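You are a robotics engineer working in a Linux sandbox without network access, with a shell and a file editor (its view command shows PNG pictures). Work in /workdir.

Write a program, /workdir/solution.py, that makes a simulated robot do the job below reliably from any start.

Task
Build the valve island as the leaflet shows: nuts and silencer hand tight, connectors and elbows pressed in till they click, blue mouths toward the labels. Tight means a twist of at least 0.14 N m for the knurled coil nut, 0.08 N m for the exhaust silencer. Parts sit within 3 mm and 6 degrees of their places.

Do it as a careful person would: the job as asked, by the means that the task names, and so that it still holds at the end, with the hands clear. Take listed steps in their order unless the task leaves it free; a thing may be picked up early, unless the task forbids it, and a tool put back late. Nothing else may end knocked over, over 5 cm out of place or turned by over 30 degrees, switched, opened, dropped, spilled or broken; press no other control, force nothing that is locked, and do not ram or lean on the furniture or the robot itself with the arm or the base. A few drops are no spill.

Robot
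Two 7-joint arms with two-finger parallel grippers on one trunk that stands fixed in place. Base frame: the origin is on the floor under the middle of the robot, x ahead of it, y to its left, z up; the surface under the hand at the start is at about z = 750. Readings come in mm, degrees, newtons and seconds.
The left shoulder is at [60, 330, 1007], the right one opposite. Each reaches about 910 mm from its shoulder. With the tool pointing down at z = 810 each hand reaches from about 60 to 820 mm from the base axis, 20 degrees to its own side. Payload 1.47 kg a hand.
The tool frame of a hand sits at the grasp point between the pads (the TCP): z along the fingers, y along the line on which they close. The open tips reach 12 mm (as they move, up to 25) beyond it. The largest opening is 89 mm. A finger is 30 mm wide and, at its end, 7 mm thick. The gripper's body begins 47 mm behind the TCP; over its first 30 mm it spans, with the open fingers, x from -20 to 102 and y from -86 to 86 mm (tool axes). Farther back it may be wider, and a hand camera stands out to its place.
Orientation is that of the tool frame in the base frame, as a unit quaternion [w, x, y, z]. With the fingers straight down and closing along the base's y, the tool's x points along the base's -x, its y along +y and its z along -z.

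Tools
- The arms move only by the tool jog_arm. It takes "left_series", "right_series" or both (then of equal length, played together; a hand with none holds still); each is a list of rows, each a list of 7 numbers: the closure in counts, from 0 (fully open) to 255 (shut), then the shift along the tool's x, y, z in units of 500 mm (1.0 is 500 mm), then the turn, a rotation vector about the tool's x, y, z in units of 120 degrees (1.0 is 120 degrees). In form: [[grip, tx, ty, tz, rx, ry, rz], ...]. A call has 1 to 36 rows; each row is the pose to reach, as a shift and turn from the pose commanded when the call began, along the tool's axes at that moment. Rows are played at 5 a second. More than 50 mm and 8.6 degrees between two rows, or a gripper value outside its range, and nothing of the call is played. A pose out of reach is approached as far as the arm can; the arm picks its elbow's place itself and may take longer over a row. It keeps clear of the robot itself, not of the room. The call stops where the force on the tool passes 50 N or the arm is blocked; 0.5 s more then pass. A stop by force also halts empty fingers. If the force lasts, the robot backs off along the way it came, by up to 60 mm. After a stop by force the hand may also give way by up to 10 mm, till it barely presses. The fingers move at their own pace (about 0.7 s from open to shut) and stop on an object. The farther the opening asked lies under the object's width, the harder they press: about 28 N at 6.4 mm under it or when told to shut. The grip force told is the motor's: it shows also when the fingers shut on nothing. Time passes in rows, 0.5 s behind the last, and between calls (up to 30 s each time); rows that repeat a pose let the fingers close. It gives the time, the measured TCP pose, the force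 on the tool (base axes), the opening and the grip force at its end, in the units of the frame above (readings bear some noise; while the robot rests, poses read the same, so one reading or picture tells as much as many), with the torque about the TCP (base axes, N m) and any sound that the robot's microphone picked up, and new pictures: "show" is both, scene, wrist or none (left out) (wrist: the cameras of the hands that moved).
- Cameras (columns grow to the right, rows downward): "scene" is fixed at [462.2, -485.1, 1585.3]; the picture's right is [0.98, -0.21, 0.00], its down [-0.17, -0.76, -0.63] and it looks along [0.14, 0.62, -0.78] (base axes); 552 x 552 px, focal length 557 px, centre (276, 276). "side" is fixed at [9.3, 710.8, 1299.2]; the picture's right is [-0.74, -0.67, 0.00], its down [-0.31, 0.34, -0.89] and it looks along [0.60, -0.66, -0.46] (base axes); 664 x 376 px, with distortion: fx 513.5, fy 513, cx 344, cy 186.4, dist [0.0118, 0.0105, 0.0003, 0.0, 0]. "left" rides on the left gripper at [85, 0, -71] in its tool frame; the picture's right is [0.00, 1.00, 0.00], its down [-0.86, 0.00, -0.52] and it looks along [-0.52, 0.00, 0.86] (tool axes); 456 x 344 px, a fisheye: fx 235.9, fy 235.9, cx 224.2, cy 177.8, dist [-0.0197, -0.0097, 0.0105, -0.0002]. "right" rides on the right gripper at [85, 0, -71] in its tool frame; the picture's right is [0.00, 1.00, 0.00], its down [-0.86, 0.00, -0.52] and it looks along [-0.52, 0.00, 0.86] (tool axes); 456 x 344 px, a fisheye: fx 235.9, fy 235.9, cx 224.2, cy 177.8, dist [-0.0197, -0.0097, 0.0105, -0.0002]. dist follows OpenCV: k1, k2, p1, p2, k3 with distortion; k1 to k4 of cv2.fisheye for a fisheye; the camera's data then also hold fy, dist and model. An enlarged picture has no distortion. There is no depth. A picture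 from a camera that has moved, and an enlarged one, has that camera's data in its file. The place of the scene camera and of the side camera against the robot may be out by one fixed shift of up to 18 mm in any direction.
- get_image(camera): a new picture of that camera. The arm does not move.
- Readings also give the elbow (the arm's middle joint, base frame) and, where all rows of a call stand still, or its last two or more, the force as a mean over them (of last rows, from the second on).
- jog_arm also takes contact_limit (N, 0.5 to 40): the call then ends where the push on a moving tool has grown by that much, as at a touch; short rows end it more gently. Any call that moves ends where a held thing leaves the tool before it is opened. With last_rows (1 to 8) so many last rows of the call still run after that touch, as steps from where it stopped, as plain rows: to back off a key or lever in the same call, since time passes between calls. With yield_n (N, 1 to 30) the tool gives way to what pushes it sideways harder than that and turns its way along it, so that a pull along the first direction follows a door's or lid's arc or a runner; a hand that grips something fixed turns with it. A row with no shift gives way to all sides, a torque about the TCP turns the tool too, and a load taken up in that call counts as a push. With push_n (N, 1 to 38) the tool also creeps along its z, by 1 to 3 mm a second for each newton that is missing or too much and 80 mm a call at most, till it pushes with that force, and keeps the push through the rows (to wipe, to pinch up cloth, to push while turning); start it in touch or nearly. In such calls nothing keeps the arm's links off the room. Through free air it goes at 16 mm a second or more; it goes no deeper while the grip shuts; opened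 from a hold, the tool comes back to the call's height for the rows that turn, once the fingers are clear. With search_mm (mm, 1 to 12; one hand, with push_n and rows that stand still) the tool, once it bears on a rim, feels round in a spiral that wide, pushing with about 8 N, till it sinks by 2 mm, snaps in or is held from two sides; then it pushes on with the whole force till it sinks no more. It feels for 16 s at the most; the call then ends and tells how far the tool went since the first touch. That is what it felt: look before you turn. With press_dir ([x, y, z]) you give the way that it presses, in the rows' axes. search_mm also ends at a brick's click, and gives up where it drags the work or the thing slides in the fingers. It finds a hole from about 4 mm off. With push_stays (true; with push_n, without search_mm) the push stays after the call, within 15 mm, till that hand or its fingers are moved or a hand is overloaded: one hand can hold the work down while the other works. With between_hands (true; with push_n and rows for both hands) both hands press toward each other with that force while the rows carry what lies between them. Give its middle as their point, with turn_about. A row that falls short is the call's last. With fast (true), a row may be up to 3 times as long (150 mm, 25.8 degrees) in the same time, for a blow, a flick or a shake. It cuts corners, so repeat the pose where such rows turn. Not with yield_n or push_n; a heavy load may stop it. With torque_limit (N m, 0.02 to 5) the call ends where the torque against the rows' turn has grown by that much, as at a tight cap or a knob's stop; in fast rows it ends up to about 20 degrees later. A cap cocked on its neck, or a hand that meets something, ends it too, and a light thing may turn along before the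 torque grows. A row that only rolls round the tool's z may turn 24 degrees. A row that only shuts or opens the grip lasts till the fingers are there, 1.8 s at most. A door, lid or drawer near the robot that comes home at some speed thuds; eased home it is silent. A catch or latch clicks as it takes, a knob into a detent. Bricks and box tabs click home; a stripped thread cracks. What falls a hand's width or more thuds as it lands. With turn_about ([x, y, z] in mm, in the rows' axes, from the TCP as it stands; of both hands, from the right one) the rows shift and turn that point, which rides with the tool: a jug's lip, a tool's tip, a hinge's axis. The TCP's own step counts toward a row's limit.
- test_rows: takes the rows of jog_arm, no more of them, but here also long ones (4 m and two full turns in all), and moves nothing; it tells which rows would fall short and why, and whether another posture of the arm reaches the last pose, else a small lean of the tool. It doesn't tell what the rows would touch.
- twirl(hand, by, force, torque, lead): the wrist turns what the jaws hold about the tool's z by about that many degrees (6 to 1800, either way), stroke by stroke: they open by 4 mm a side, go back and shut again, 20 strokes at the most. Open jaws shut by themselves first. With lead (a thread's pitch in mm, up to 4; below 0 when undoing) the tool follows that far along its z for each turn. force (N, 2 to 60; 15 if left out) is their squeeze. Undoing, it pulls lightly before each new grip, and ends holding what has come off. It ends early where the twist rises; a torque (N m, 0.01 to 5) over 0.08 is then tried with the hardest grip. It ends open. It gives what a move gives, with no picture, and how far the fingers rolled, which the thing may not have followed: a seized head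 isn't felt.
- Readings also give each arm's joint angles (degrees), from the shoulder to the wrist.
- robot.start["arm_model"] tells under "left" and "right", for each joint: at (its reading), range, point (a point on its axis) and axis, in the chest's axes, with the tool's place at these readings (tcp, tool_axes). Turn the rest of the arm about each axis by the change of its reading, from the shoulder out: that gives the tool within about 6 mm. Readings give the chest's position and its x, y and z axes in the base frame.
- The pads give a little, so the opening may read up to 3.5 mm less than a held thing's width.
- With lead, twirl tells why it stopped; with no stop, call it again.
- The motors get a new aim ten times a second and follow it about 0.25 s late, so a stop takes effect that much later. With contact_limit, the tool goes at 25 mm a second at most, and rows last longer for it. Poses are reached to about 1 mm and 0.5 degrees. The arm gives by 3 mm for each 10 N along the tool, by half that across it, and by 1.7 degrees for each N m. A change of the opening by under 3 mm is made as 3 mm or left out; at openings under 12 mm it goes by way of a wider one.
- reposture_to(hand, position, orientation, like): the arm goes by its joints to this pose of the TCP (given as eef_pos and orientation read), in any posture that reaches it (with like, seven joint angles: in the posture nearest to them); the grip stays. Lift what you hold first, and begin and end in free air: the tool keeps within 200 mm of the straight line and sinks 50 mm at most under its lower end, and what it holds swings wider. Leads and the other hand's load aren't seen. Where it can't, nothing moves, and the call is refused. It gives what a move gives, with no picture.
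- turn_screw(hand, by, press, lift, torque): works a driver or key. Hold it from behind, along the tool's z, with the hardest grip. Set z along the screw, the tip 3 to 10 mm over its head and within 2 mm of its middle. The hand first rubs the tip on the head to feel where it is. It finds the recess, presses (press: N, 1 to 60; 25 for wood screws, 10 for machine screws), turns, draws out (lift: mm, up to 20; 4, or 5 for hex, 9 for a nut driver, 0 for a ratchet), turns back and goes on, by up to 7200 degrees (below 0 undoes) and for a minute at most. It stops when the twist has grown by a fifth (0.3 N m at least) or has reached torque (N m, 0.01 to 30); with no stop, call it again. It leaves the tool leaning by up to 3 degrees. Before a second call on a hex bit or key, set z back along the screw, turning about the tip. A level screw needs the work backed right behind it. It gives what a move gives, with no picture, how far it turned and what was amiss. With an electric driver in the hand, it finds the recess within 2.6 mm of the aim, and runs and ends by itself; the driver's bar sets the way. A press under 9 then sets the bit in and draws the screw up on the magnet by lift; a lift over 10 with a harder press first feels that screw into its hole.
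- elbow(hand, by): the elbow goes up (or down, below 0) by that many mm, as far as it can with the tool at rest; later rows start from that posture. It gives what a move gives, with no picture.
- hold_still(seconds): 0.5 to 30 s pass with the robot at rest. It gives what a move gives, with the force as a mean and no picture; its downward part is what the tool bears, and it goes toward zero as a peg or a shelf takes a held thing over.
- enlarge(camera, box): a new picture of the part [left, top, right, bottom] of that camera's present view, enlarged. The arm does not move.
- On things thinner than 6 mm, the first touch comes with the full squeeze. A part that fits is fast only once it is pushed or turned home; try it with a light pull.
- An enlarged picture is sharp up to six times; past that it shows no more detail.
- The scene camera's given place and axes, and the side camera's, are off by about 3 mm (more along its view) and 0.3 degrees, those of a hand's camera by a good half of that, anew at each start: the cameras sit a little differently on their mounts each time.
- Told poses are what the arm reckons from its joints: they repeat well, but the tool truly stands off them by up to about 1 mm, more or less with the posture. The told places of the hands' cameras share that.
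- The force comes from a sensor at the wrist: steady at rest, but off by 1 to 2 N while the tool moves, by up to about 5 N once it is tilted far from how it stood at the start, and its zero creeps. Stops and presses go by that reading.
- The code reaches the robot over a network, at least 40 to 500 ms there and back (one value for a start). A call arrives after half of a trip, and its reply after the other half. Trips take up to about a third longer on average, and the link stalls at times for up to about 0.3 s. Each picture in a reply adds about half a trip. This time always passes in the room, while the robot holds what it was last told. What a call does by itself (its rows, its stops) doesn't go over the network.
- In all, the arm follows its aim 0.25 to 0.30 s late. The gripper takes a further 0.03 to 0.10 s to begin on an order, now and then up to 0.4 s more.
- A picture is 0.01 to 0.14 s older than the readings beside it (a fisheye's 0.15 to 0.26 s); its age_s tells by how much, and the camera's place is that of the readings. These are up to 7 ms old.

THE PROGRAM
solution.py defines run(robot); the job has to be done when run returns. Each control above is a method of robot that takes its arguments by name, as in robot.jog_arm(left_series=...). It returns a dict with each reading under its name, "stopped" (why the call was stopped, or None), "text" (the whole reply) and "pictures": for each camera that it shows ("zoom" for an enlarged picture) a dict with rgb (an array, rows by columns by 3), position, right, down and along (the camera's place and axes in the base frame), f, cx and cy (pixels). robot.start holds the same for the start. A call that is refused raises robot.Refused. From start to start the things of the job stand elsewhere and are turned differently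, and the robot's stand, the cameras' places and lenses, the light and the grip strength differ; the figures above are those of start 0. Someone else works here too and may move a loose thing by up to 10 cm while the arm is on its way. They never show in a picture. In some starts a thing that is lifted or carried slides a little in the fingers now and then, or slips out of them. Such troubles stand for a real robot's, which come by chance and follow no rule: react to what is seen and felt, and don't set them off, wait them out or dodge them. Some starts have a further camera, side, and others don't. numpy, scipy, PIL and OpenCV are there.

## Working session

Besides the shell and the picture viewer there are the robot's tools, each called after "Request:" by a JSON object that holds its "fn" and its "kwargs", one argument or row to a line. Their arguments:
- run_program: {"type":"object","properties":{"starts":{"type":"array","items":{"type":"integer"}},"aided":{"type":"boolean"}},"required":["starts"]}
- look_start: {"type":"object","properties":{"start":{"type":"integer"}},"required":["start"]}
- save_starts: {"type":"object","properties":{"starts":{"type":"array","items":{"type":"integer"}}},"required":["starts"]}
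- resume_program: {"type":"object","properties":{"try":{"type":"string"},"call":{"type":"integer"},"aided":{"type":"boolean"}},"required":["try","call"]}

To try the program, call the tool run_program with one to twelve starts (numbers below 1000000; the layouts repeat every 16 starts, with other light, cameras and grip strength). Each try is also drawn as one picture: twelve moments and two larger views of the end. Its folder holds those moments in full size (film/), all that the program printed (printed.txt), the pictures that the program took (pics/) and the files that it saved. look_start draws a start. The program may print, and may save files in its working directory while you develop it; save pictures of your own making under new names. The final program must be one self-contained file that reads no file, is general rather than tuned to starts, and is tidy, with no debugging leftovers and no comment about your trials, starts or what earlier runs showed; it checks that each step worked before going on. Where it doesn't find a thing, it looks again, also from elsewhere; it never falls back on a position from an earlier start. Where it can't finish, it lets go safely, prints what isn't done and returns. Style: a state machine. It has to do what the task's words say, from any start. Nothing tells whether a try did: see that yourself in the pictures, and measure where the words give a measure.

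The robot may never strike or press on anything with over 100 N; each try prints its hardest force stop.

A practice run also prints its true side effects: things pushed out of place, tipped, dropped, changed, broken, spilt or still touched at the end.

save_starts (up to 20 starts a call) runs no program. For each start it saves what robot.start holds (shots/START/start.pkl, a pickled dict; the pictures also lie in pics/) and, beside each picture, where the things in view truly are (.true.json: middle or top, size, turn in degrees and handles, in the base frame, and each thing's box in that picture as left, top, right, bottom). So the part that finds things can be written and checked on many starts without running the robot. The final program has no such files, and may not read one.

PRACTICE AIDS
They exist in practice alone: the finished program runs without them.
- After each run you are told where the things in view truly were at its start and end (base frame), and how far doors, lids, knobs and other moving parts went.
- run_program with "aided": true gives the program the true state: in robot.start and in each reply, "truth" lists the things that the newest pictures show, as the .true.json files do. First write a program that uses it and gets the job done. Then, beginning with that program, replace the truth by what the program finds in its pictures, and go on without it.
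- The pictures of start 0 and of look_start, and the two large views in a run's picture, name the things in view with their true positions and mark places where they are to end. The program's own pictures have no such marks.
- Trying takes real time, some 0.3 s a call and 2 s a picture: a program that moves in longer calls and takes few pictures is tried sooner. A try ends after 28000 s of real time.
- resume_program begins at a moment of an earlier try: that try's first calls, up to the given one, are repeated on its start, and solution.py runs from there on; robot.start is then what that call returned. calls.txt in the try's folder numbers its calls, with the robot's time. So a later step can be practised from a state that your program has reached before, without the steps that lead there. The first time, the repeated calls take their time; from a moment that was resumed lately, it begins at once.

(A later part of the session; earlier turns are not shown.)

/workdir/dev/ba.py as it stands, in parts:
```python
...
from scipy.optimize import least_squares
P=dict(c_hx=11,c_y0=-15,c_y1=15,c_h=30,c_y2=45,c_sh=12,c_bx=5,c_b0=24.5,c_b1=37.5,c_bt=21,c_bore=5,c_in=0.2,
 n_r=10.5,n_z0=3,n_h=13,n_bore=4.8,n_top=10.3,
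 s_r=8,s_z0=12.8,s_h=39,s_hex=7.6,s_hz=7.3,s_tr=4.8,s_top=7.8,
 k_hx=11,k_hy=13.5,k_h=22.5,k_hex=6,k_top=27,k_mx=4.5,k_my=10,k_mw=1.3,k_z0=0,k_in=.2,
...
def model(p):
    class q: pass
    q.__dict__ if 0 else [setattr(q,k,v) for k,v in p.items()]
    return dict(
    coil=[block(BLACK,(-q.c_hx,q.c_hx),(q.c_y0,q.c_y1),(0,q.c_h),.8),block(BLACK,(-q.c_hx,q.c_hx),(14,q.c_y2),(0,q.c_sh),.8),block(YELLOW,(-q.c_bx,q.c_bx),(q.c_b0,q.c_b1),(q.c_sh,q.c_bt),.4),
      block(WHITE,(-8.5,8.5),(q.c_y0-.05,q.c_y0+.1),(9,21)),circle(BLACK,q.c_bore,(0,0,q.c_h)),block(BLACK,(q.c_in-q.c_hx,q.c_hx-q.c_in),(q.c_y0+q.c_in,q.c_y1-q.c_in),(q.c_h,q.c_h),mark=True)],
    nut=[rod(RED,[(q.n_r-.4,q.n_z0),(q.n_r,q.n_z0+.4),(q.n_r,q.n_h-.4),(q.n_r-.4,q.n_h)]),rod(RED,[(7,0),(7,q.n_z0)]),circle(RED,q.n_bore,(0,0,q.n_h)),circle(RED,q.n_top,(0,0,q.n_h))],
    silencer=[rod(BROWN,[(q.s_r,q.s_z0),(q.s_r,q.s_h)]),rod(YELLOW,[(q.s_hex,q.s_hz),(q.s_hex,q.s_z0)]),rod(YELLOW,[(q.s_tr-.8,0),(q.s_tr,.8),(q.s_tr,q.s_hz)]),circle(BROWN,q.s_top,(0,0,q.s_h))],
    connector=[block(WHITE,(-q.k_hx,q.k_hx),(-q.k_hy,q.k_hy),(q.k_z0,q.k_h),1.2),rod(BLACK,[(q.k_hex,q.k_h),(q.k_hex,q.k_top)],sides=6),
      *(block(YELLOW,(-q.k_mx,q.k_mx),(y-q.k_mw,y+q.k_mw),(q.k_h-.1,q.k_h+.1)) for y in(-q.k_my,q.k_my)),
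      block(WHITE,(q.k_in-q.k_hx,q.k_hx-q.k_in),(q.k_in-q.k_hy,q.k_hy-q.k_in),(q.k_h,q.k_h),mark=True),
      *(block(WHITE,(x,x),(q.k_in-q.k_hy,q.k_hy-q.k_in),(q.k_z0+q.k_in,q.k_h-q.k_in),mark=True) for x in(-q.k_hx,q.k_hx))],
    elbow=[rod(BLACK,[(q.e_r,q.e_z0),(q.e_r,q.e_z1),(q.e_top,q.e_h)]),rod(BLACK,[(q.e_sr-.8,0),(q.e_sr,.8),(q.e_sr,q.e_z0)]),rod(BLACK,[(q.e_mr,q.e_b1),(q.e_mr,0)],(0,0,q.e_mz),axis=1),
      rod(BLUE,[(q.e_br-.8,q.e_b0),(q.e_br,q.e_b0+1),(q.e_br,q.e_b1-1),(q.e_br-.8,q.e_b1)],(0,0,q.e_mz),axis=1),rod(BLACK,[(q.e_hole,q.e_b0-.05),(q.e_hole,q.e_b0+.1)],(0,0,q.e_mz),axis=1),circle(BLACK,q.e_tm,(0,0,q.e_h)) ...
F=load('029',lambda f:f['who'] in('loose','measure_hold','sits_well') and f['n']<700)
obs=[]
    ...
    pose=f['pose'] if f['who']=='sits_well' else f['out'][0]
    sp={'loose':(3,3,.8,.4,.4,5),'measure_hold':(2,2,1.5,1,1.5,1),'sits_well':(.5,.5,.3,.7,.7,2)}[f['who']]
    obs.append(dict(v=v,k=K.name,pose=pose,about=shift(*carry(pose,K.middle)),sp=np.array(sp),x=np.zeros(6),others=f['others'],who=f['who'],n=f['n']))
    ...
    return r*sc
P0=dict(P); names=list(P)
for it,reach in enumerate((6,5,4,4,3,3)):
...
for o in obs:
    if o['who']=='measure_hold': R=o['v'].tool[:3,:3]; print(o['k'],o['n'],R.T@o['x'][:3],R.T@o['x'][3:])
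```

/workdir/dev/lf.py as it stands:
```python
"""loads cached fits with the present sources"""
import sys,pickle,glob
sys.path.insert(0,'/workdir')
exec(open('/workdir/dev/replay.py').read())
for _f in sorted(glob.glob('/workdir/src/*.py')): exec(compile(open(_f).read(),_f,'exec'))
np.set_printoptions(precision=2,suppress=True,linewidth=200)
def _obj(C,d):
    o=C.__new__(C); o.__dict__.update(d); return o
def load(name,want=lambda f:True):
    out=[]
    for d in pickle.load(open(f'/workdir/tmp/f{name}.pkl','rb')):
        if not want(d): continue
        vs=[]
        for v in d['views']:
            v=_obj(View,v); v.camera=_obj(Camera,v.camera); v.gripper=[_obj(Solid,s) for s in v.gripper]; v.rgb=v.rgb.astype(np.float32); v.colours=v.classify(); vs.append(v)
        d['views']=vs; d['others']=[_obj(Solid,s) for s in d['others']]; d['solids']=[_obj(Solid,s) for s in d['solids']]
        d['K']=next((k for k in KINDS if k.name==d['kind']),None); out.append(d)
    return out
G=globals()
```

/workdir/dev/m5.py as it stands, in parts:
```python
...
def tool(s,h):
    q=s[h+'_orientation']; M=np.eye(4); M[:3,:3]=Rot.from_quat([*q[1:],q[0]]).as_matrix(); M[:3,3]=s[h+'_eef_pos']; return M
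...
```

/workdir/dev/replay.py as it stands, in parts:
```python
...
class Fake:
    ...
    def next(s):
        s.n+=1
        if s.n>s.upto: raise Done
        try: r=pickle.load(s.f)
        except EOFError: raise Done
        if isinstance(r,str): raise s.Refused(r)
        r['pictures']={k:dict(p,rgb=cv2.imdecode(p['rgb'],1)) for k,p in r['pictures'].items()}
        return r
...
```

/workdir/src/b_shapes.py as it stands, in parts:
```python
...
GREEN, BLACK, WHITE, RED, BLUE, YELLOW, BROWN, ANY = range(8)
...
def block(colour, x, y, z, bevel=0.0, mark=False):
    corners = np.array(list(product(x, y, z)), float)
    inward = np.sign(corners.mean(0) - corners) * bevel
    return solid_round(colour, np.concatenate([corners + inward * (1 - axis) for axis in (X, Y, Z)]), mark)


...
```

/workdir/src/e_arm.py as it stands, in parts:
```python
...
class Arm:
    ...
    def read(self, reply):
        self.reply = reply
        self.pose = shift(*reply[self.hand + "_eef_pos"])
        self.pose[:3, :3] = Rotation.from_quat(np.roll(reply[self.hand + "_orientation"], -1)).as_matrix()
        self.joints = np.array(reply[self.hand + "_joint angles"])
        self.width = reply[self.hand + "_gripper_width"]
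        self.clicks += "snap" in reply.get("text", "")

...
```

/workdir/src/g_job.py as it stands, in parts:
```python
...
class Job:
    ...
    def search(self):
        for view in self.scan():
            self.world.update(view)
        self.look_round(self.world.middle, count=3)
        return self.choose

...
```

```bash
cd /workdir; cat > dev/ins.py <<'E'
"""ins.py logs : every lowering: kind, place, height, sideways shift and force in it"""
import re,sys,numpy as np
for p in sys.argv[1:]:
    L=open(p).read().split('\n'); print(p); out={}
    for i,l in enumerate(L):
        if l.startswith('grasp'): w=l.split(); key=(w[4],re.search(r'-> (\w+)',l)[1]); hand=w[3][0]
        if l.startswith('put_down'): key=(key[0],'table')
        if l.startswith('lower') and key[1]!='table':
            j=next(k for k in range(i,len(L)) if 'height' in L[k] or 'SETBACK' in L[k])
            if 'SETB' in L[j]: continue
            g=lambda s:(np.array(re.search(r't\d+ \[([^\]]*)\]',s)[1].split(),float),np.array(eval(re.search(r'F(\[[^\]]*\])',s)[1])))
            C=[s for s in L[i:j] if s.startswith('    #')]
            a,b=g(C[-2]),g(C[-1]); d=b[0]-a[0]; f=b[1]-a[1]
            out.setdefault(key,[]).append(f"{hand}{float(L[j].split()[1]):.1f}({d[0]:.1f},{d[1]:.1f}|{f[0]:.0f},{f[1]:.0f})")
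    for k,v in out.items(): print('  ',*k,*v)
E
python3 dev/ins.py runs/031_start{0,8,10}/log.txt; for s in 0 8 10; do grep -E "sits_well" runs/031_start$s/log.txt | awk '{printf "%s ", $5} END {print ""}';  grep -E "measure_hold" runs/031_start$s/log.txt | awk '{printf "%s ", $5} END {print ""}'; grep -c snap runs/031_start$s/log.txt; grep -oE "w20\.[0-9]/2[0-9.]+" runs/031_start$s/log.txt | tail -3 | tr '\n' ' '; done
```

```text
runs/031_start0/log.txt
   coil seat l-0.0(1.0,-0.1|0,-0) l-0.2(0.6,-0.1|-0,0) l-0.1(0.2,0.2|-1,-0) l26.8(0.2,-0.1|-0,-0) l0.1(0.1,0.2|-1,1)
   nut seat l5.5(0.7,0.0|-0,0) l5.9(-0.3,0.0|0,0) l6.1(-0.5,-0.1|1,0) l6.5(-0.7,0.2|0,0)
   silencer hole l0.2(0.3,0.0|-0,0)
   silencer seat r3.8(0.7,-0.7|-0,-0)
   connector seat l5.6(0.4,-0.5|0,-0) l5.5(0.0,-0.2|0,0) l5.5(0.8,-0.3|1,-0) l5.7(0.1,0.0|1,0)
   elbow hole l0.4(0.2,0.5|0,1) l0.4(0.6,0.4|-0,-0) l-0.1(0.7,-0.2|2,1) r-0.2(-0.2,0.7|0,0)
   elbow seat l14.4(-0.1,0.3|0,0) l14.2(0.7,-0.1|-1,0) l15.0(0.4,0.5|-0,0) l1.0(0.9,-0.3|-1,0) l0.9(1.8,-0.2|-2,1) l14.4(0.1,0.4|0,0) l1.2(-0.2,0.0|-3,1) r1.4(0.5,0.5|-2,-2)
runs/031_start8/log.txt
   coil seat r0.4(-0.8,0.6|-1,-1) r0.7(-0.2,0.1|-1,-1) l-0.0(0.0,0.1|1,-1) l-0.1(-0.5,-0.9|-1,1)
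   nut seat l6.4(-0.4,0.7|0,-0) l5.8(0.3,0.3|-0,0) l6.4(0.1,0.1|-0,0) l5.2(-0.2,-0.1|-0,-0)
   silencer hole r0.5(1.6,0.0|-0,0)
   silencer seat r3.9(0.2,0.0|-0,-0)
   connector seat r5.9(1.1,0.1|1,0) r5.8(1.0,0.1|0,-0) r5.4(0.7,-0.3|1,0) r5.5(0.8,-0.4|1,0)
   elbow hole r-0.0(0.8,-0.2|0,0) r0.5(-0.1,-0.1|-0,0) r0.0(0.1,0.6|0,0) l-0.3(0.3,0.5|-1,-0)
   elbow seat r15.0(-0.2,-0.7|-0,0) r1.5(0.4,-0.2|-2,-2) r1.9(0.4,0.2|-2,-1) r1.3(0.3,0.2|-2,-1) r1.4(-0.1,0.6|-3,-2)
runs/031_start10/log.txt
   coil seat r-0.0(0.7,0.4|-0,0) l27.9(-0.6,0.8|-1,1) l0.4(-0.2,-0.3|-2,1) r-0.2(-0.4,0.4|3,-1) l26.8(0.1,-0.7|-0,0) l26.9(-0.1,-0.2|-0,0) l28.1(-1.1,-0.4|-1,0) l3.2(0.8,0.4|0,3) l2.1(0.7,-1.0|-2,-1)
   nut seat l6.1(0.0,1.0|0,-1) l6.2(0.2,-0.4|0,-0) l6.0(0.1,0.3|0,-0) l6.6(0.3,0.4|0,0)
   silencer hole r0.4(1.1,-1.3|-0,-0)
   silencer seat r4.2(-0.1,0.0|-0,-0)
   connector seat l5.1(0.6,0.2|0,0) r5.3(1.1,-0.1|1,0) r5.8(0.9,1.1|1,0) l6.4(1.9,-0.1|1,0)
   elbow hole r-0.4(0.0,-0.1|0,0) l0.6(-0.9,-0.4|0,-2)
   elbow seat r14.7(0.2,0.2|-0,0) r14.4(-0.1,0.4|-0,-0) r15.1(-0.4,0.4|-0,-0) r1.4(0.8,0.3|-1,-0) r1.2(1.1,0.1|-2,-1)
0.83 0.81 0.81 0.84 0.89 0.88 0.84 0.88 0.79 0.95 0.94 0.94 0.90 0.94 0.94 0.94 0.90 0.66 0.82 0.67 0.81 0.84 0.85 0.82 0.89 0.95 0.90 0.95 0.96 0.93 0.93 0.91 0.90 0.93 
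0.85 0.76 0.77 0.75 0.77 0.96 0.96 0.97 0.97 0.83 0.64 0.64 0.67 0.66 0.66 0.85 0.95 0.93 0.95 0.96 0.84 0.95 0.83 0.95 0.95 0.78 0.94 
8
w20.8/28.1 w20.8/27.8 w20.8/27.9 0.83 0.78 0.78 0.77 0.86 0.84 0.83 0.82 0.79 0.95 0.93 0.91 0.90 0.92 0.85 0.91 0.90 0.61 0.70 0.66 0.76 0.73 0.80 0.85 0.82 0.90 0.86 0.93 0.93 0.97 0.92 0.91 0.87 0.89 
0.84 0.78 0.76 0.72 0.94 0.93 0.93 0.98 0.79 0.64 0.65 0.65 0.67 0.66 0.85 0.97 0.97 0.85 0.84 0.84 0.96 0.82 0.97 
8
w20.7/27.6 w20.7/28.0 w20.7/27.7 0.80 0.86 0.77 0.76 0.82 0.83 0.86 0.81 0.79 0.92 0.92 0.89 0.89 0.92 0.92 
0.76 0.79 0.74 0.72 0.76 0.87 0.88 0.87 0.87 0.92 0.92 0.90 0.94 0.80 0.64 0.67 0.65 0.64 0.66 0.79 0.96 0.96 0.96 0.95 0.82 0.95 
6
w20.9/27.7 w20.9/28.6 w20.9/27.8 
```

```bash
cd /workdir; python3 - <<'E'
s=open('dev/ba.py').read()
s=s.replace("F=load('029',lambda f:f['who'] in('loose','measure_hold','sits_well') and f['n']<700)","F=[f for r in('031_start0','031_start8') for f in load(r,lambda f:f['who'] in('loose','measure_hold','sits_well'))]; F=[f for f in F if len(f['views'])==1]")
s=s.replace("(3,3,.8,.4,.4,5),'measure_hold':(2,2,1.5,1,1.5,1),'sits_well':(.5,.5,.3,.7,.7,2)","(3,3,.5,.3,.3,5),'measure_hold':(1.5,1.5,.6,.7,.7,1),'sits_well':(.4,.4,.2,.4,.4,2)")
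s=s.replace("c_bx=5,c_b0=24.5,c_b1=37.5,c_bt=21,c_bore=5,c_in=0.2","c_bx=5.5,c_b0=24,c_b1=38,c_bt=21,c_bore=4.8,c_in=0.2,c_ty=14.8").replace("(q.c_in-q.c_hx,q.c_hx-q.c_in),(q.c_y0+q.c_in,q.c_y1-q.c_in)","(.2-q.c_hx,q.c_hx-.2),(q.c_y0+.2,q.c_ty)").replace("(q.c_y0,q.c_y1)","(q.c_y0,15)")
s=s.replace("[(q.s_r,q.s_z0),(q.s_r,q.s_h)]","[(q.s_r,q.s_z0),(q.s_r,q.s_z1),(q.s_top,q.s_h)]").replace("s_top=7.8","s_top=6.8,s_z1=37.5").replace("n_r=10.5,n_z0=3","n_r=10.2,n_z0=2.2").replace("n_top=10.3","n_top=10.1")
i=s.index("      block(WHITE,(q.k_in"); j=s.index("    elbow=")
s=s[:i]+"],\n"+s[j:]
s=s.replace("if o['who']=='measure_hold': R=o['v'].tool[:3,:3]; print(o['k'],o['n'],R.T@o['x'][:3],R.T@o['x'][3:])","R=o['pose'][:3,:3]; D.setdefault((o['k'],o['who']),[]).append(np.r_[R.T@o['x'][:3],R.T@o['x'][3:]])\nfor k,v in D.items(): print(k,len(v),np.mean(v,0),np.std(v,0))").replace("P0=dict(P)","D={}; P0=dict(P)")
open('dev/ba.py','w').write(s)
E
time python3 dev/ba.py
```

```text
0 0.13936650813769788
1 0.09313301383596494
2 0.08777457578978716
3 0.07797938077923994
4 0.07542182006357555
5 0.07420033047967722
c_hx 10.99±0.02; c_y0 -15.73±0.07; c_y1 15.00±1.50; c_h 29.52±0.11; c_y2 44.63±0.09; c_sh 11.59±0.18; c_bx 5.51±0.02; c_b0 23.63±0.09; c_b1 38.12±0.09; c_bt 19.46±0.16; c_bore 4.80±0.03; c_in 0.20±1.50; c_ty 14.82±0.06; n_r 10.13±0.03; n_z0 1.97±0.24; n_h 12.93±0.21; n_bore 5.05±0.02; n_top 9.94±0.03; s_r 8.03±0.03; s_z0 12.84±0.17; s_h 39.08±0.14; s_hex 7.69±0.09; s_hz 6.97±0.26; s_tr 4.83±0.10; s_top 7.07±0.03; s_z1 36.87±0.16; k_hx 10.95±0.02; k_hy 13.42±0.02; k_h 22.49±0.16; k_hex 6.28±0.02; k_top 26.80±0.16; k_mx 4.50±0.02; k_my 10.05±0.03; k_mw 1.61±0.02; k_z0 -0.29±0.19; k_in 0.20±1.50; e_r 6.92±0.02; e_z0 16.53±0.12; e_z1 37.16±0.07; e_top 4.51±0.05; e_h 40.12±0.08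; e_sr 3.86±0.03; e_mr 6.68±0.02; e_mz 31.93±0.08; e_b0 -21.94±0.03; e_b1 -17.83±0.03; e_br 7.07±0.02; e_hole 2.87±0.02; e_tm 4.53±0.02
('coil', 'loose') 8 [ 0.01  0.03  0.   -0.01 -0.04  0.11] [0.01 0.39 0.18 0.08 0.08 0.06]
('coil', 'measure_hold') 9 [ 0.06  0.33  0.07 -0.25 -0.    0.25] [0.05 0.39 0.18 0.27 0.18 0.17]
('coil', 'sits_well') 8 [-0.04  0.28 -0.01 -0.01 -0.27  0.13] [0.17 0.23 0.05 0.06 0.1  0.04]
('nut', 'loose') 8 [-0.01 -0.05 -0.21 -0.02 -0.01 -9.06] [0.07 0.1  0.1  0.06 0.04 4.21]
('nut', 'measure_hold') 8 [-0.02  0.09  0.19 -0.22  0.21  0.1 ] [0.02 0.2  0.2  0.18 0.42 0.13]
('nut', 'sits_well') 8 [-0.06 -0.03  0.01 -0.02  0.14  0.47] [0.11 0.15 0.03 0.04 0.05 0.71]
('silencer', 'loose') 5 [-0.11 -0.03 -0.1  -0.02 -0.02  0.16] [0.22 0.04 0.25 0.14 0.08 0.54]
('silencer', 'measure_hold') 4 [-0.08  0.02  0.09  0.04  0.32  0.04] [0.19 0.07 0.14 0.24 0.28 0.06]
('silencer', 'sits_well') 2 [ 0.1   0.28  0.06 -0.03  0.07  0.52] [0.09 0.09 0.02 0.04 0.1  0.59]
('connector', 'loose') 20 [-0.11 -0.01  0.09 -0.64 -0.02  0.11] [0.16 0.09 0.19 0.79 0.12 0.2 ]
('connector', 'measure_hold') 8 [-0.01 -0.17 -0.06 -0.46  0.3   0.34] [0.03 0.11 0.13 0.13 0.1  0.12]
('connector', 'sits_well') 8 [-0.02  0.18  0.    0.2   0.02  0.24] [0.16 0.21 0.03 0.06 0.05 0.27]
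('elbow', 'loose') 18 [-0.14 -0.05 -0.24  0.05 -0.02  0.01] [0.25 0.11 0.33 0.08 0.09 0.14]
('elbow', 'measure_hold') 21 [ 0.09 -0.16  0.14 -0.02 -0.02  0.33] [0.14 0.28 0.3  0.31 0.25 0.52]
('elbow', 'sits_well') 8 [-0.08  0.07  0.03  0.05  0.16  0.19] [0.11 0.09 0.02 0.04 0.06 0.22]
real	0m37.878s
user	0m35.648s
sys	0m2.088s
```

View /workdir/tmp/m.png

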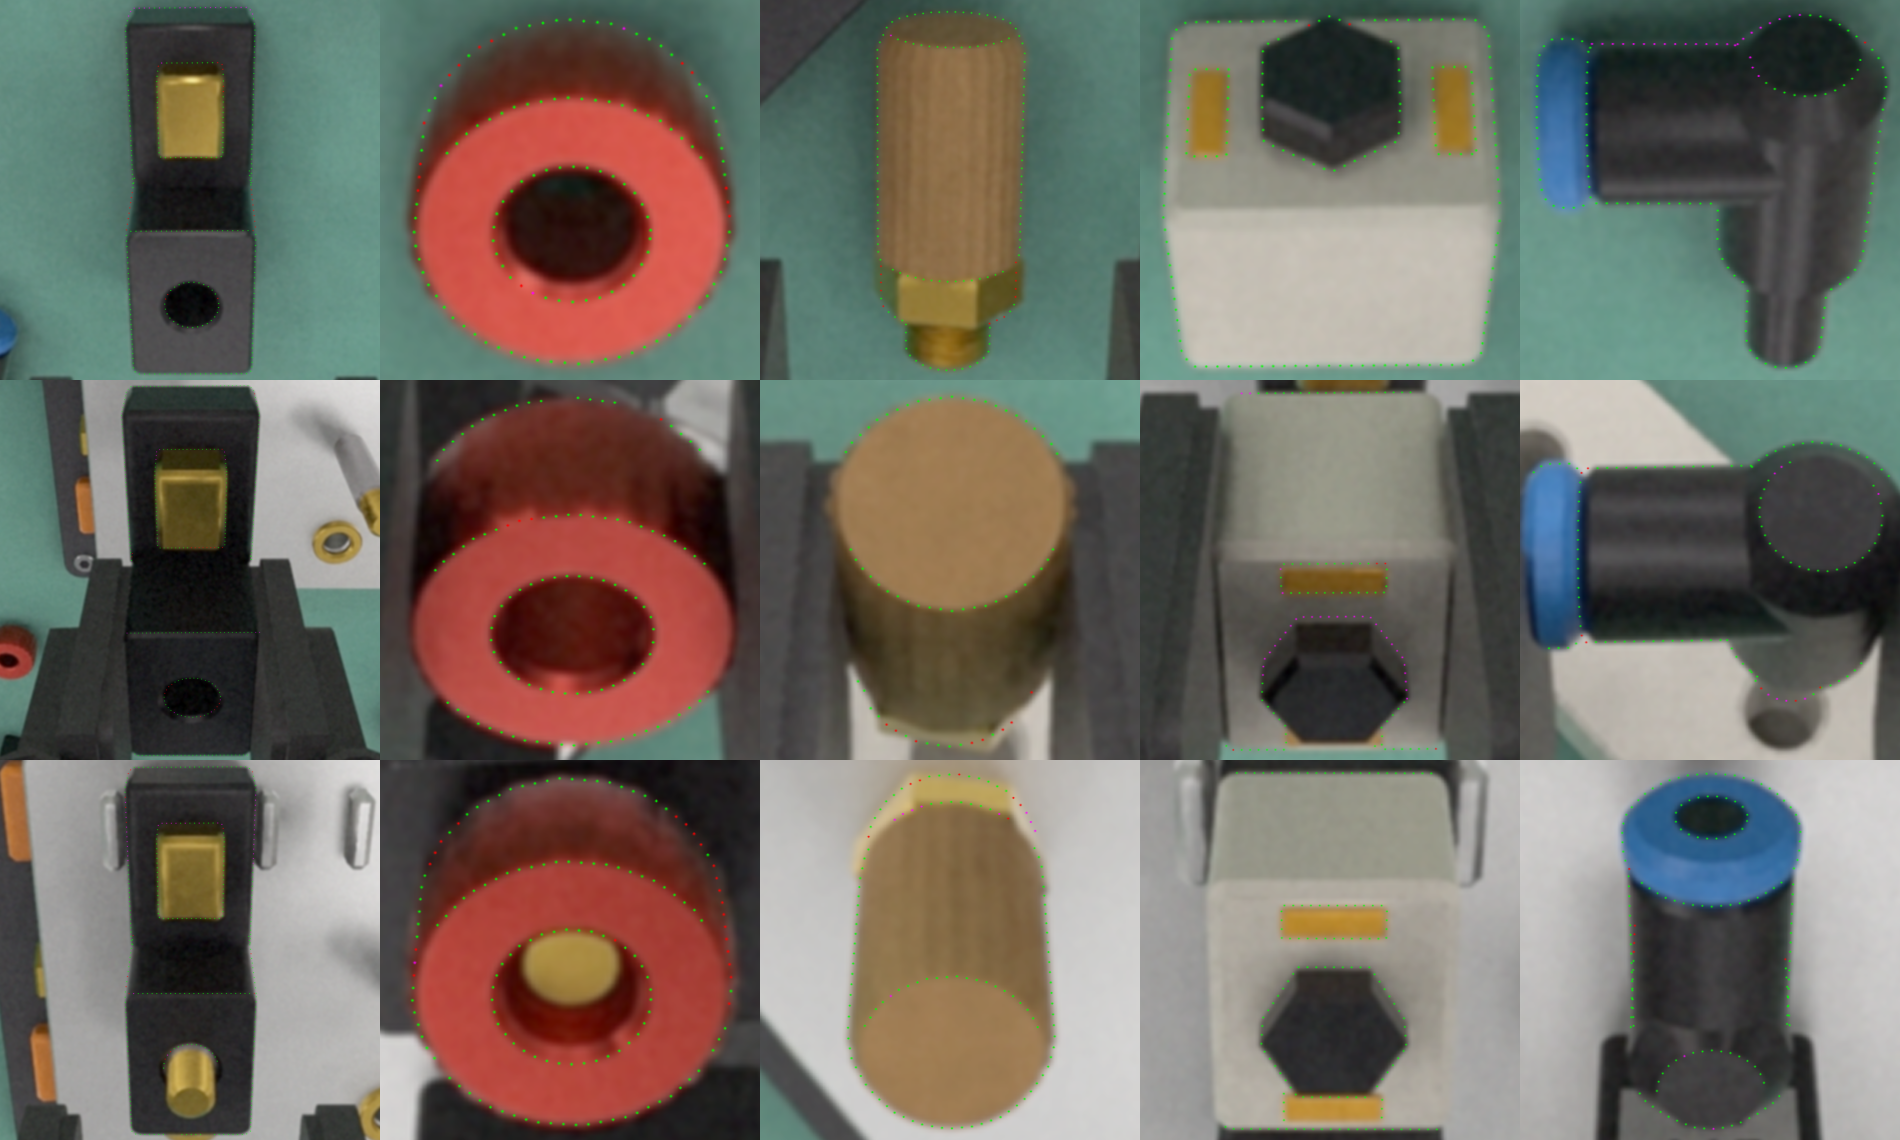

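```bash
cd /workdir && wc -l src/*.py && cat src/a_geo.py src/b_shapes.py
```

```text
  107 src/a_geo.py
  215 src/b_shapes.py
  192 src/c_vision.py
  235 src/d_world.py
  127 src/e_arm.py
  304 src/f_plan.py
  455 src/g_job.py
 1635 total
"""Builds the valve island: coils, nuts, silencer, connectors and elbows, in the leaflet's order.

Lengths are in mm, angles in degrees, forces in N. A pose is a 4 x 4 matrix.
"""
from dataclasses import dataclass, replace
from functools import lru_cache
from itertools import compress, product

import cv2
import numpy as np
from scipy.spatial import ConvexHull
from scipy.spatial.transform import Rotation

# ------------------------------------------------------------------------------------------ frames

X, Y, Z = np.eye(3)
TABLE = 750.0


def shift(x=0.0, y=0.0, z=0.0):
    frame = np.eye(4)
    frame[:3, 3] = x, y, z
    return frame


def turn(vector):
    frame = np.eye(4)
    frame[:3, :3] = cv2.Rodrigues(np.radians(np.asarray(vector, float)))[0]
    return frame


def frame_of(x, y, z, origin=(0, 0, 0)):
    frame = shift(*origin)
    frame[:3, :3] = Rotation.from_matrix(np.c_[x, y, z]).as_matrix()
    return frame


def turn_vector(frame):
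    return Rotation.from_matrix(frame[..., :3, :3]).as_rotvec(degrees=True)


def yaw_of(frame):
    return np.degrees(np.arctan2(frame[1, 0] - frame[0, 1], frame[0, 0] + frame[1, 1]))


def carry(frame, points):
    """Points given in the frame, in the frame's parent; a stack of frames gives a stack of results."""
    origin = frame[:3, 3] if frame.ndim == 2 else frame[..., None, :3, 3]
    return np.asarray(points, float) @ np.swapaxes(frame[..., :3, :3], -1, -2) + origin


def norm(vectors):
    return np.linalg.norm(vectors, axis=-1)


def is_near(first, second, distance, angle):
    way = inv(first) @ second
    return norm(way[:3, 3]) < distance and norm(turn_vector(way)) < angle


inv = np.linalg.inv
DOWN = turn(180 * Y)


class Kinematics:
    """Forward and inverse kinematics of one arm, for many postures at once."""

    def __init__(self, start, hand):
        model = start["arm_model"][hand]
        chest = frame_of(*start["chest axes"], start["chest position"])
        self.at = np.array(model["at"])
        self.low, self.high = np.array(model["range"]).T
        self.points = carry(chest, model["point"])
        self.axes = np.array(model["axis"]) @ chest[:3, :3].T
        self.axes /= norm(self.axes)[:, None]
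        self.tool = chest @ frame_of(*model["tool_axes"], model["tcp"])
        self.twist = np.zeros((7, 4, 4))
        self.twist[:, :3, :3] = np.cross(self.axes[:, None], -np.eye(3))
        self.twist[:, :3, 3] = np.cross(self.points, self.axes)

    def forward(self, joints):
        """The tool's poses, and the points and axes of the seven joints."""
        angle = np.radians(np.atleast_2d(joints) - self.at)[..., None, None]
        links = np.eye(4) + np.sin(angle) * self.twist + (1 - np.cos(angle)) * (self.twist @ self.twist)
        for k in range(1, 7):
            links[:, k] = links[:, k - 1] @ links[:, k]
        axes = (links[..., :3, :3] @ self.axes[..., None])[..., 0]
        points = (links[..., :3, :3] @ self.points[..., None])[..., 0] + links[..., :3, 3]
        return links[:, 6] @ self.tool, points, axes

    def inverse(self, poses, seeds, upright, steps=16):
        """Postures for the tool's poses, on request with an upright elbow, and whether each gets there."""
        joints = np.array(seeds, float)
        for step in range(steps + 1):
            tool, points, axes = self.forward(joints)
            error = np.c_[(poses[:, :3, 3] - tool[:, :3, 3]) / 300, np.radians(turn_vector(poses @ inv(tool)))]
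            if step == steps:
                return joints, norm(error) < 2e-3
            columns = np.concatenate([np.cross(axes, tool[:, None, :3, 3] - points) / 300, axes], 2)
            rows = np.swapaxes(columns, 1, 2)
            wish = np.zeros_like(joints)
            if upright and step < steps - 5:
                wish[:, 2] = -0.3 * np.radians(joints[:, 2])
            rest = error[..., None] - rows @ wish[..., None]
            move = wish + (columns @ np.linalg.solve(rows @ columns + 1e-3 * np.eye(6), rest))[..., 0]
            joints += np.degrees(move * np.minimum(1, 0.6 / (abs(move).max(1, keepdims=True) + 1e-9)))
            joints[:, ::2] = (joints[:, ::2] + 180) % 360 - 180


# ------------------------------------------------------------------------------------------ shapes

GREEN, BLACK, WHITE, RED, BLUE, YELLOW, BROWN, ANY = range(8)


@dataclass(eq=False)
class Solid:
    """A convex piece of a thing. A mark has no body: it is a line drawn on a piece of the same colour."""
    colour: int
    points: np.ndarray
    planes: np.ndarray
    mark: bool = False

    def __post_init__(self):
        self.middle = (self.points.min(0) + self.points.max(0)) / 2
        self.radius = 0 if self.mark else norm(self.points - self.middle).max()


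def solid_round(colour, points, mark=False):
    planes = np.zeros((0, 4)) if mark else np.unique(ConvexHull(points).equations.round(5), axis=0)
    return Solid(colour, np.unique(points, axis=0), planes, mark)


def block(colour, x, y, z, bevel=0.0, mark=False):
    corners = np.array(list(product(x, y, z)), float)
    inward = np.sign(corners.mean(0) - corners) * bevel
    return solid_round(colour, np.concatenate([corners + inward * (1 - axis) for axis in (X, Y, Z)]), mark)


def rod(colour, profile, at=(0, 0, 0), axis=2, sides=20, mark=False):
    """A round or many-sided piece from (radius, height) pairs."""
    angle = np.arange(sides) * 2 * np.pi / sides
    rings = [np.c_[radius * np.cos(angle), radius * np.sin(angle), np.full(sides, height)] for radius, height in profile]
    return solid_round(colour, np.roll(np.concatenate(rings), axis + 1, 1) + at, mark)


def circle(colour, radius, at):
    return rod(colour, [(radius, 0)], at, mark=True)


def placed(solids, pose):
    back = inv(pose)
    return [Solid(solid.colour, carry(pose, solid.points), solid.planes @ back, solid.mark) for solid in solids]


def cast(solids, origins, directions):
    """The colour that each ray meets first (the table's where it meets nothing), and how far along the ray."""
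    origins = np.broadcast_to(origins, directions.shape)
    directions = directions / norm(directions)[:, None]
    colour, far = np.full(len(directions), GREEN), np.full(len(directions), np.inf)
    square, ahead = (origins ** 2).sum(1), (origins * directions).sum(1)
    for solid in solids:
        if solid.mark:
            continue
        middle, normals = solid.middle, solid.planes[:, :3].T
        miss = square - origins @ (2 * middle) + middle @ middle - (directions @ middle - ahead) ** 2
        rays = np.flatnonzero(miss < solid.radius ** 2)
        if len(rays):
            rate = (directions[rays] @ normals).astype(np.float32) + 1e-12
            cross = -(origins[rays] @ normals + solid.planes[:, 3]).astype(np.float32) / rate
            enter, leave = np.where(rate < 0, cross, 0).max(1), np.where(rate > 0, cross, np.inf).min(1)
            hit = (enter < leave) & (enter < far[rays])
            colour[rays[hit]], far[rays[hit]] = solid.colour, enter[hit]
    return colour, far


# The manifold's origin is at the foot of its first stem; x runs toward the exhaust, y away from the labels.
PLATE_TOP = TABLE + 32
STATIONS = (0, 45, 90, 135)
EXHAUST = (181, -6)
MANIFOLD = [block(WHITE, (-30, 206), (-52, 48), (-26, 0), 0.5), circle(WHITE, 5.8, (*EXHAUST, 0)),
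            block(WHITE, (-29.9, 205.9), (-51.9, 47.9), (0, 0), mark=True)]
MANIFOLD += [solid for x in STATIONS for solid in (rod(WHITE, [(4.3, 0), (4.3, 30)], (x, 0, 0)),
                                                   rod(YELLOW, [(4, 30), (4, 37.2), (3.2, 38)], (x, 0, 0)),
                                                   rod(YELLOW, [(7.5, 0), (7.5, 2.7), (7.2, 3)], (x, -32, 0)),
                                                   rod(ANY, [(4.2, 2.9), (4.2, 3.1)], (x, -32, 0)))]
FIXTURE = [block(BLACK, (-47, 223), (-69, 65), (-32, -26), 1)]
FIXTURE += [block(BROWN, x, y, (-26, -14)) for x, y in product([(-20, 0), (176, 196)], [(-60, -53), (49, 56)])]
FIXTURE += [block(BROWN, x, y, (-26, -14)) for x, y in product([(-38, -31), (207, 214)], [(-42, -22), (18, 38)])]

# The holder strip's origin is at the mouth of its first small hole.
STRIP_TOP = TABLE + 22
SMALL_HOLES, LARGE_HOLE = (0, 42, 84, 126), 167.5
STRIP = [block(WHITE, (-21, 189), (-17, 17), (-22, 0), 1), block(ANY, (-37, 205), (-11, 11), (-22, -17)),
         block(WHITE, (-20.8, 188.8), (-16.8, 16.8), (0, 0), mark=True), circle(WHITE, 5.2, (LARGE_HOLE, 0, 0))]
STRIP += [circle(WHITE, 4.3, (x, 0, 0)) for x in SMALL_HOLES]


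def leaflet_solid(width):
    """The leaflet is a tent; its origin is at the middle of its front foot line."""
    section = ((0, 0), (150, 255), (230, 0))
    return solid_round(ANY, np.array([(x, y, z) for x, z in section for y in (-width / 2, width / 2)]))


@dataclass(eq=False)
class Kind:
    """A kind of loose part, in its own frame: z points up and y away from the labels where it is fitted."""
    name: str
    solids: list
    rests: list           # the sides that may be up when it lies loose, the usual one first
    period: float         # it looks the same after this turn about z; 0 for a round part
    pinches: list         # across x, y and z: the middle between the pads and the width there
    hold: tuple           # for fitting it: the finger tips' y and z, and the side of y that the camera sees it best from
    seats: list           # where it belongs on the manifold
    entry: float          # how far over its seat it meets the manifold
    bite: float = 0.0     # how far over its seat its thread or its catch begins to resist
    leans: tuple = (0,)   # how far the hand may lean toward the labels as it fits it
    holes: tuple = ()     # the holes of the strip that keep it upright
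    depth: float = 0.0    # how deep it stands in them
    sink: float = 0.0     # how far its foot is under the surface when a slanted grip lets go of it
    turns: float = 0.0    # the turns of its thread
    twist: float = 0.0    # the twist (N m) that it has to bear
    clicks: bool = False

    def __post_init__(self):
        self.points = np.concatenate([solid.points for solid in self.solids if not solid.mark])
        self.middle = (self.points.min(0) + self.points.max(0)) / 2
        self.radius = norm(self.points - self.middle).max()
        self.colours = sorted({solid.colour for solid in self.solids})
        self.shroud = [solid_round(ANY, solid.points + 2 * np.sign(solid.points - solid.middle))
                       for solid in self.solids if not solid.mark]

    def resting(self, up):
        """The pose with this side up, its middle over the origin and its lowest point at height zero."""
        side = X if abs(up[0]) < 0.5 else Z
        pose = inv(frame_of(side, np.cross(up, side), up)) @ shift(*-self.middle)
        return shift(z=-carry(pose, self.points)[:, 2].min()) @ pose


COIL = Kind(
    "coil",
    [block(BLACK, (-11, 11), (-15, 15), (0, 30), 0.8), block(BLACK, (-11, 11), (14, 45), (0, 12), 0.8),
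     block(YELLOW, (-5.5, 5.5), (24, 38), (12, 21), 0.4), block(WHITE, (-8.5, 8.5), (-15.05, -14.9), (9, 21)),
     circle(BLACK, 4.8, (0, 0, 30)), circle(BLACK, 4.8, (0, 0, 0)),
     block(BLACK, (-10.8, 10.8), (-14.8, 14.8), (30, 30), mark=True)],
    rests=[Z, X, -X, Y, -Z], period=360, pinches=[((0, 3, 14), 22), ((0, 15, 8), 60), ((0, 0, 15), 30)],
    hold=(0, 10, 1), seats=[(x, 0, 0) for x in STATIONS], entry=38)
NUT = Kind(
    "nut",
    [rod(RED, [(9.8, 2.2), (10.2, 2.6), (10.2, 12.6), (9.8, 13)]), rod(RED, [(7, 0), (7, 2.2)]),
     circle(RED, 5, (0, 0, 13)), circle(RED, 10.1, (0, 0, 13))],
    rests=[Z, X], period=0, pinches=[((0, 0, 6.5), 21), ((0, 0, 6.5), 21), ((0, 0, 6.5), 13)],
    hold=(0, 2, 1), seats=[(x, 0, 30) for x in STATIONS], entry=8, bite=6.3, sink=-7, turns=6, twist=0.14)
SILENCER = Kind(
    "silencer",
    [rod(BROWN, [(8, 12.8), (8, 37.5), (6.8, 39)]), rod(YELLOW, [(7.6, 7.3), (7.6, 12.8)]),
     rod(YELLOW, [(4, 0), (4.8, 0.8), (4.8, 7.3)]), circle(BROWN, 6.8, (0, 0, 39))],
    rests=[X, -Z], period=0, pinches=[((0, 0, 24), 16), ((0, 0, 24), 16), ((0, 0, 19.5), 39)],
    hold=(0, 18, 1), seats=[(*EXHAUST, -7.3)], entry=7.3, bite=3.6, holes=(LARGE_HOLE,), depth=7.3, sink=7.3,
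    turns=3, twist=0.08)
CONNECTOR = Kind(
    "connector",
    [block(WHITE, (-11, 11), (-13.5, 13.5), (0, 22.5), 1.2), rod(BLACK, [(6.2, 22.5), (6.2, 27)], sides=6),
     *(block(YELLOW, (-4.5, 4.5), (y - 1.5, y + 1.5), (22.4, 22.6)) for y in (-10, 10)),
     block(WHITE, (-6, 6), (-7.5, 7.5), (0, 0), mark=True)],
    rests=[X, Z, Y, -Z], period=180, pinches=[((0, 0, 12), 22), ((0, 0, 12), 27), ((0, 0, 13.5), 27)],
    hold=(3, 6, 1), seats=[(x, 31, 12) for x in STATIONS], entry=9, bite=6, clicks=True)
ELBOW = Kind(
    "elbow",
    [rod(BLACK, [(7, 16.4), (7, 37.1), (4.5, 40)]), rod(BLACK, [(3.1, 0), (3.9, 0.8), (3.9, 16.4)]),
     rod(BLACK, [(6.7, -18), (6.7, 0)], (0, 0, 31.8), axis=1), circle(BLACK, 4.5, (0, 0, 40)),
     rod(BLUE, [(6.3, -22), (7.1, -21), (7.1, -19), (6.3, -18)], (0, 0, 31.8), axis=1),
     rod(BLACK, [(2.9, -22.05), (2.9, -21.9)], (0, 0, 31.8), axis=1)],
    rests=[X, -X, Y], period=360, pinches=[((0, -4, 30), 14), ((0, -7.6, 32), 28.7), ((0, 0, 20), 40)],
    hold=(-3, 22, -1), seats=[(x, -32, -13) for x in STATIONS], entry=16, bite=2, leans=(0, 9),
    holes=SMALL_HOLES, depth=16, sink=7, clicks=True)
KINDS = (COIL, NUT, SILENCER, CONNECTOR, ELBOW)


@dataclass(eq=False)
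class Part:
    kind: Kind
    pose: np.ndarray

    @property
    def middle(self):
        return carry(self.pose, self.kind.middle)

    @property
    def solids(self):
        return placed(self.kind.solids, self.pose)

    @property
    def up(self):
        """The side that is nearest to being up."""
        axis = abs(self.pose[2, :3]).argmax()
        return np.eye(3)[axis] * np.sign(self.pose[2, axis])


def finger_tip(opening):
    """How far the finger tips stand out beyond the tool point."""
    return np.sqrt(55 ** 2 - (opening / 2 - 9) ** 2) - 30.04


def finger_boxes(opening):
    """Plate, rounded tip, rib, knuckle and link of both fingers, as x, y and z ranges in the tool's frame."""
    pad, tip = opening / 2, finger_tip(opening)
    boxes = [((-16, 16), (pad, pad + 7), (tip - 39, tip - 2.8)),
             ((-13.2, 13.2), (pad, pad + 7), (tip - 2.8, tip)),
             ((-8, 8), (pad + 7, pad + 13.5), (tip - 39, tip - 8.5)),
             ((-15, 15), (pad - 1, pad + 19), (tip - 58, tip - 39)),
             ((-15, 15), (pad, 53 + 0.74 * pad), (-62, tip - 48))]
    return boxes + [(x, (-y[1], -y[0]), z) for x, y, z in boxes]


# The shut fingers' ends as their camera sees them: the plates, the ribs, and the part that isn't looked at.
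SHUT_FINGERS = placed([block(BLACK, (-15, 14), (-6.25, 6.25), (-25, 0.3)), block(BLACK, (-8, 8), (-13, 13), (-25, -11.5)),
                       block(ANY, (-60, 16), (-40, 40), (-60, -24))], shift(z=finger_tip(0)))

# The gripper's body, its flange, the camera with its strut, and the box on the other side.
HAND_BOXES = [((-21, 27), (-52, 52), (-160, -45)), ((-40, 40), (-58, 58), (-190, -150)),
              ((70, 106), (-13, 13), (-94, -64)), ((27, 80), (-10, 10), (-125, -85)),
              ((-53, -21), (-20, 20), (-115, -79))]
```

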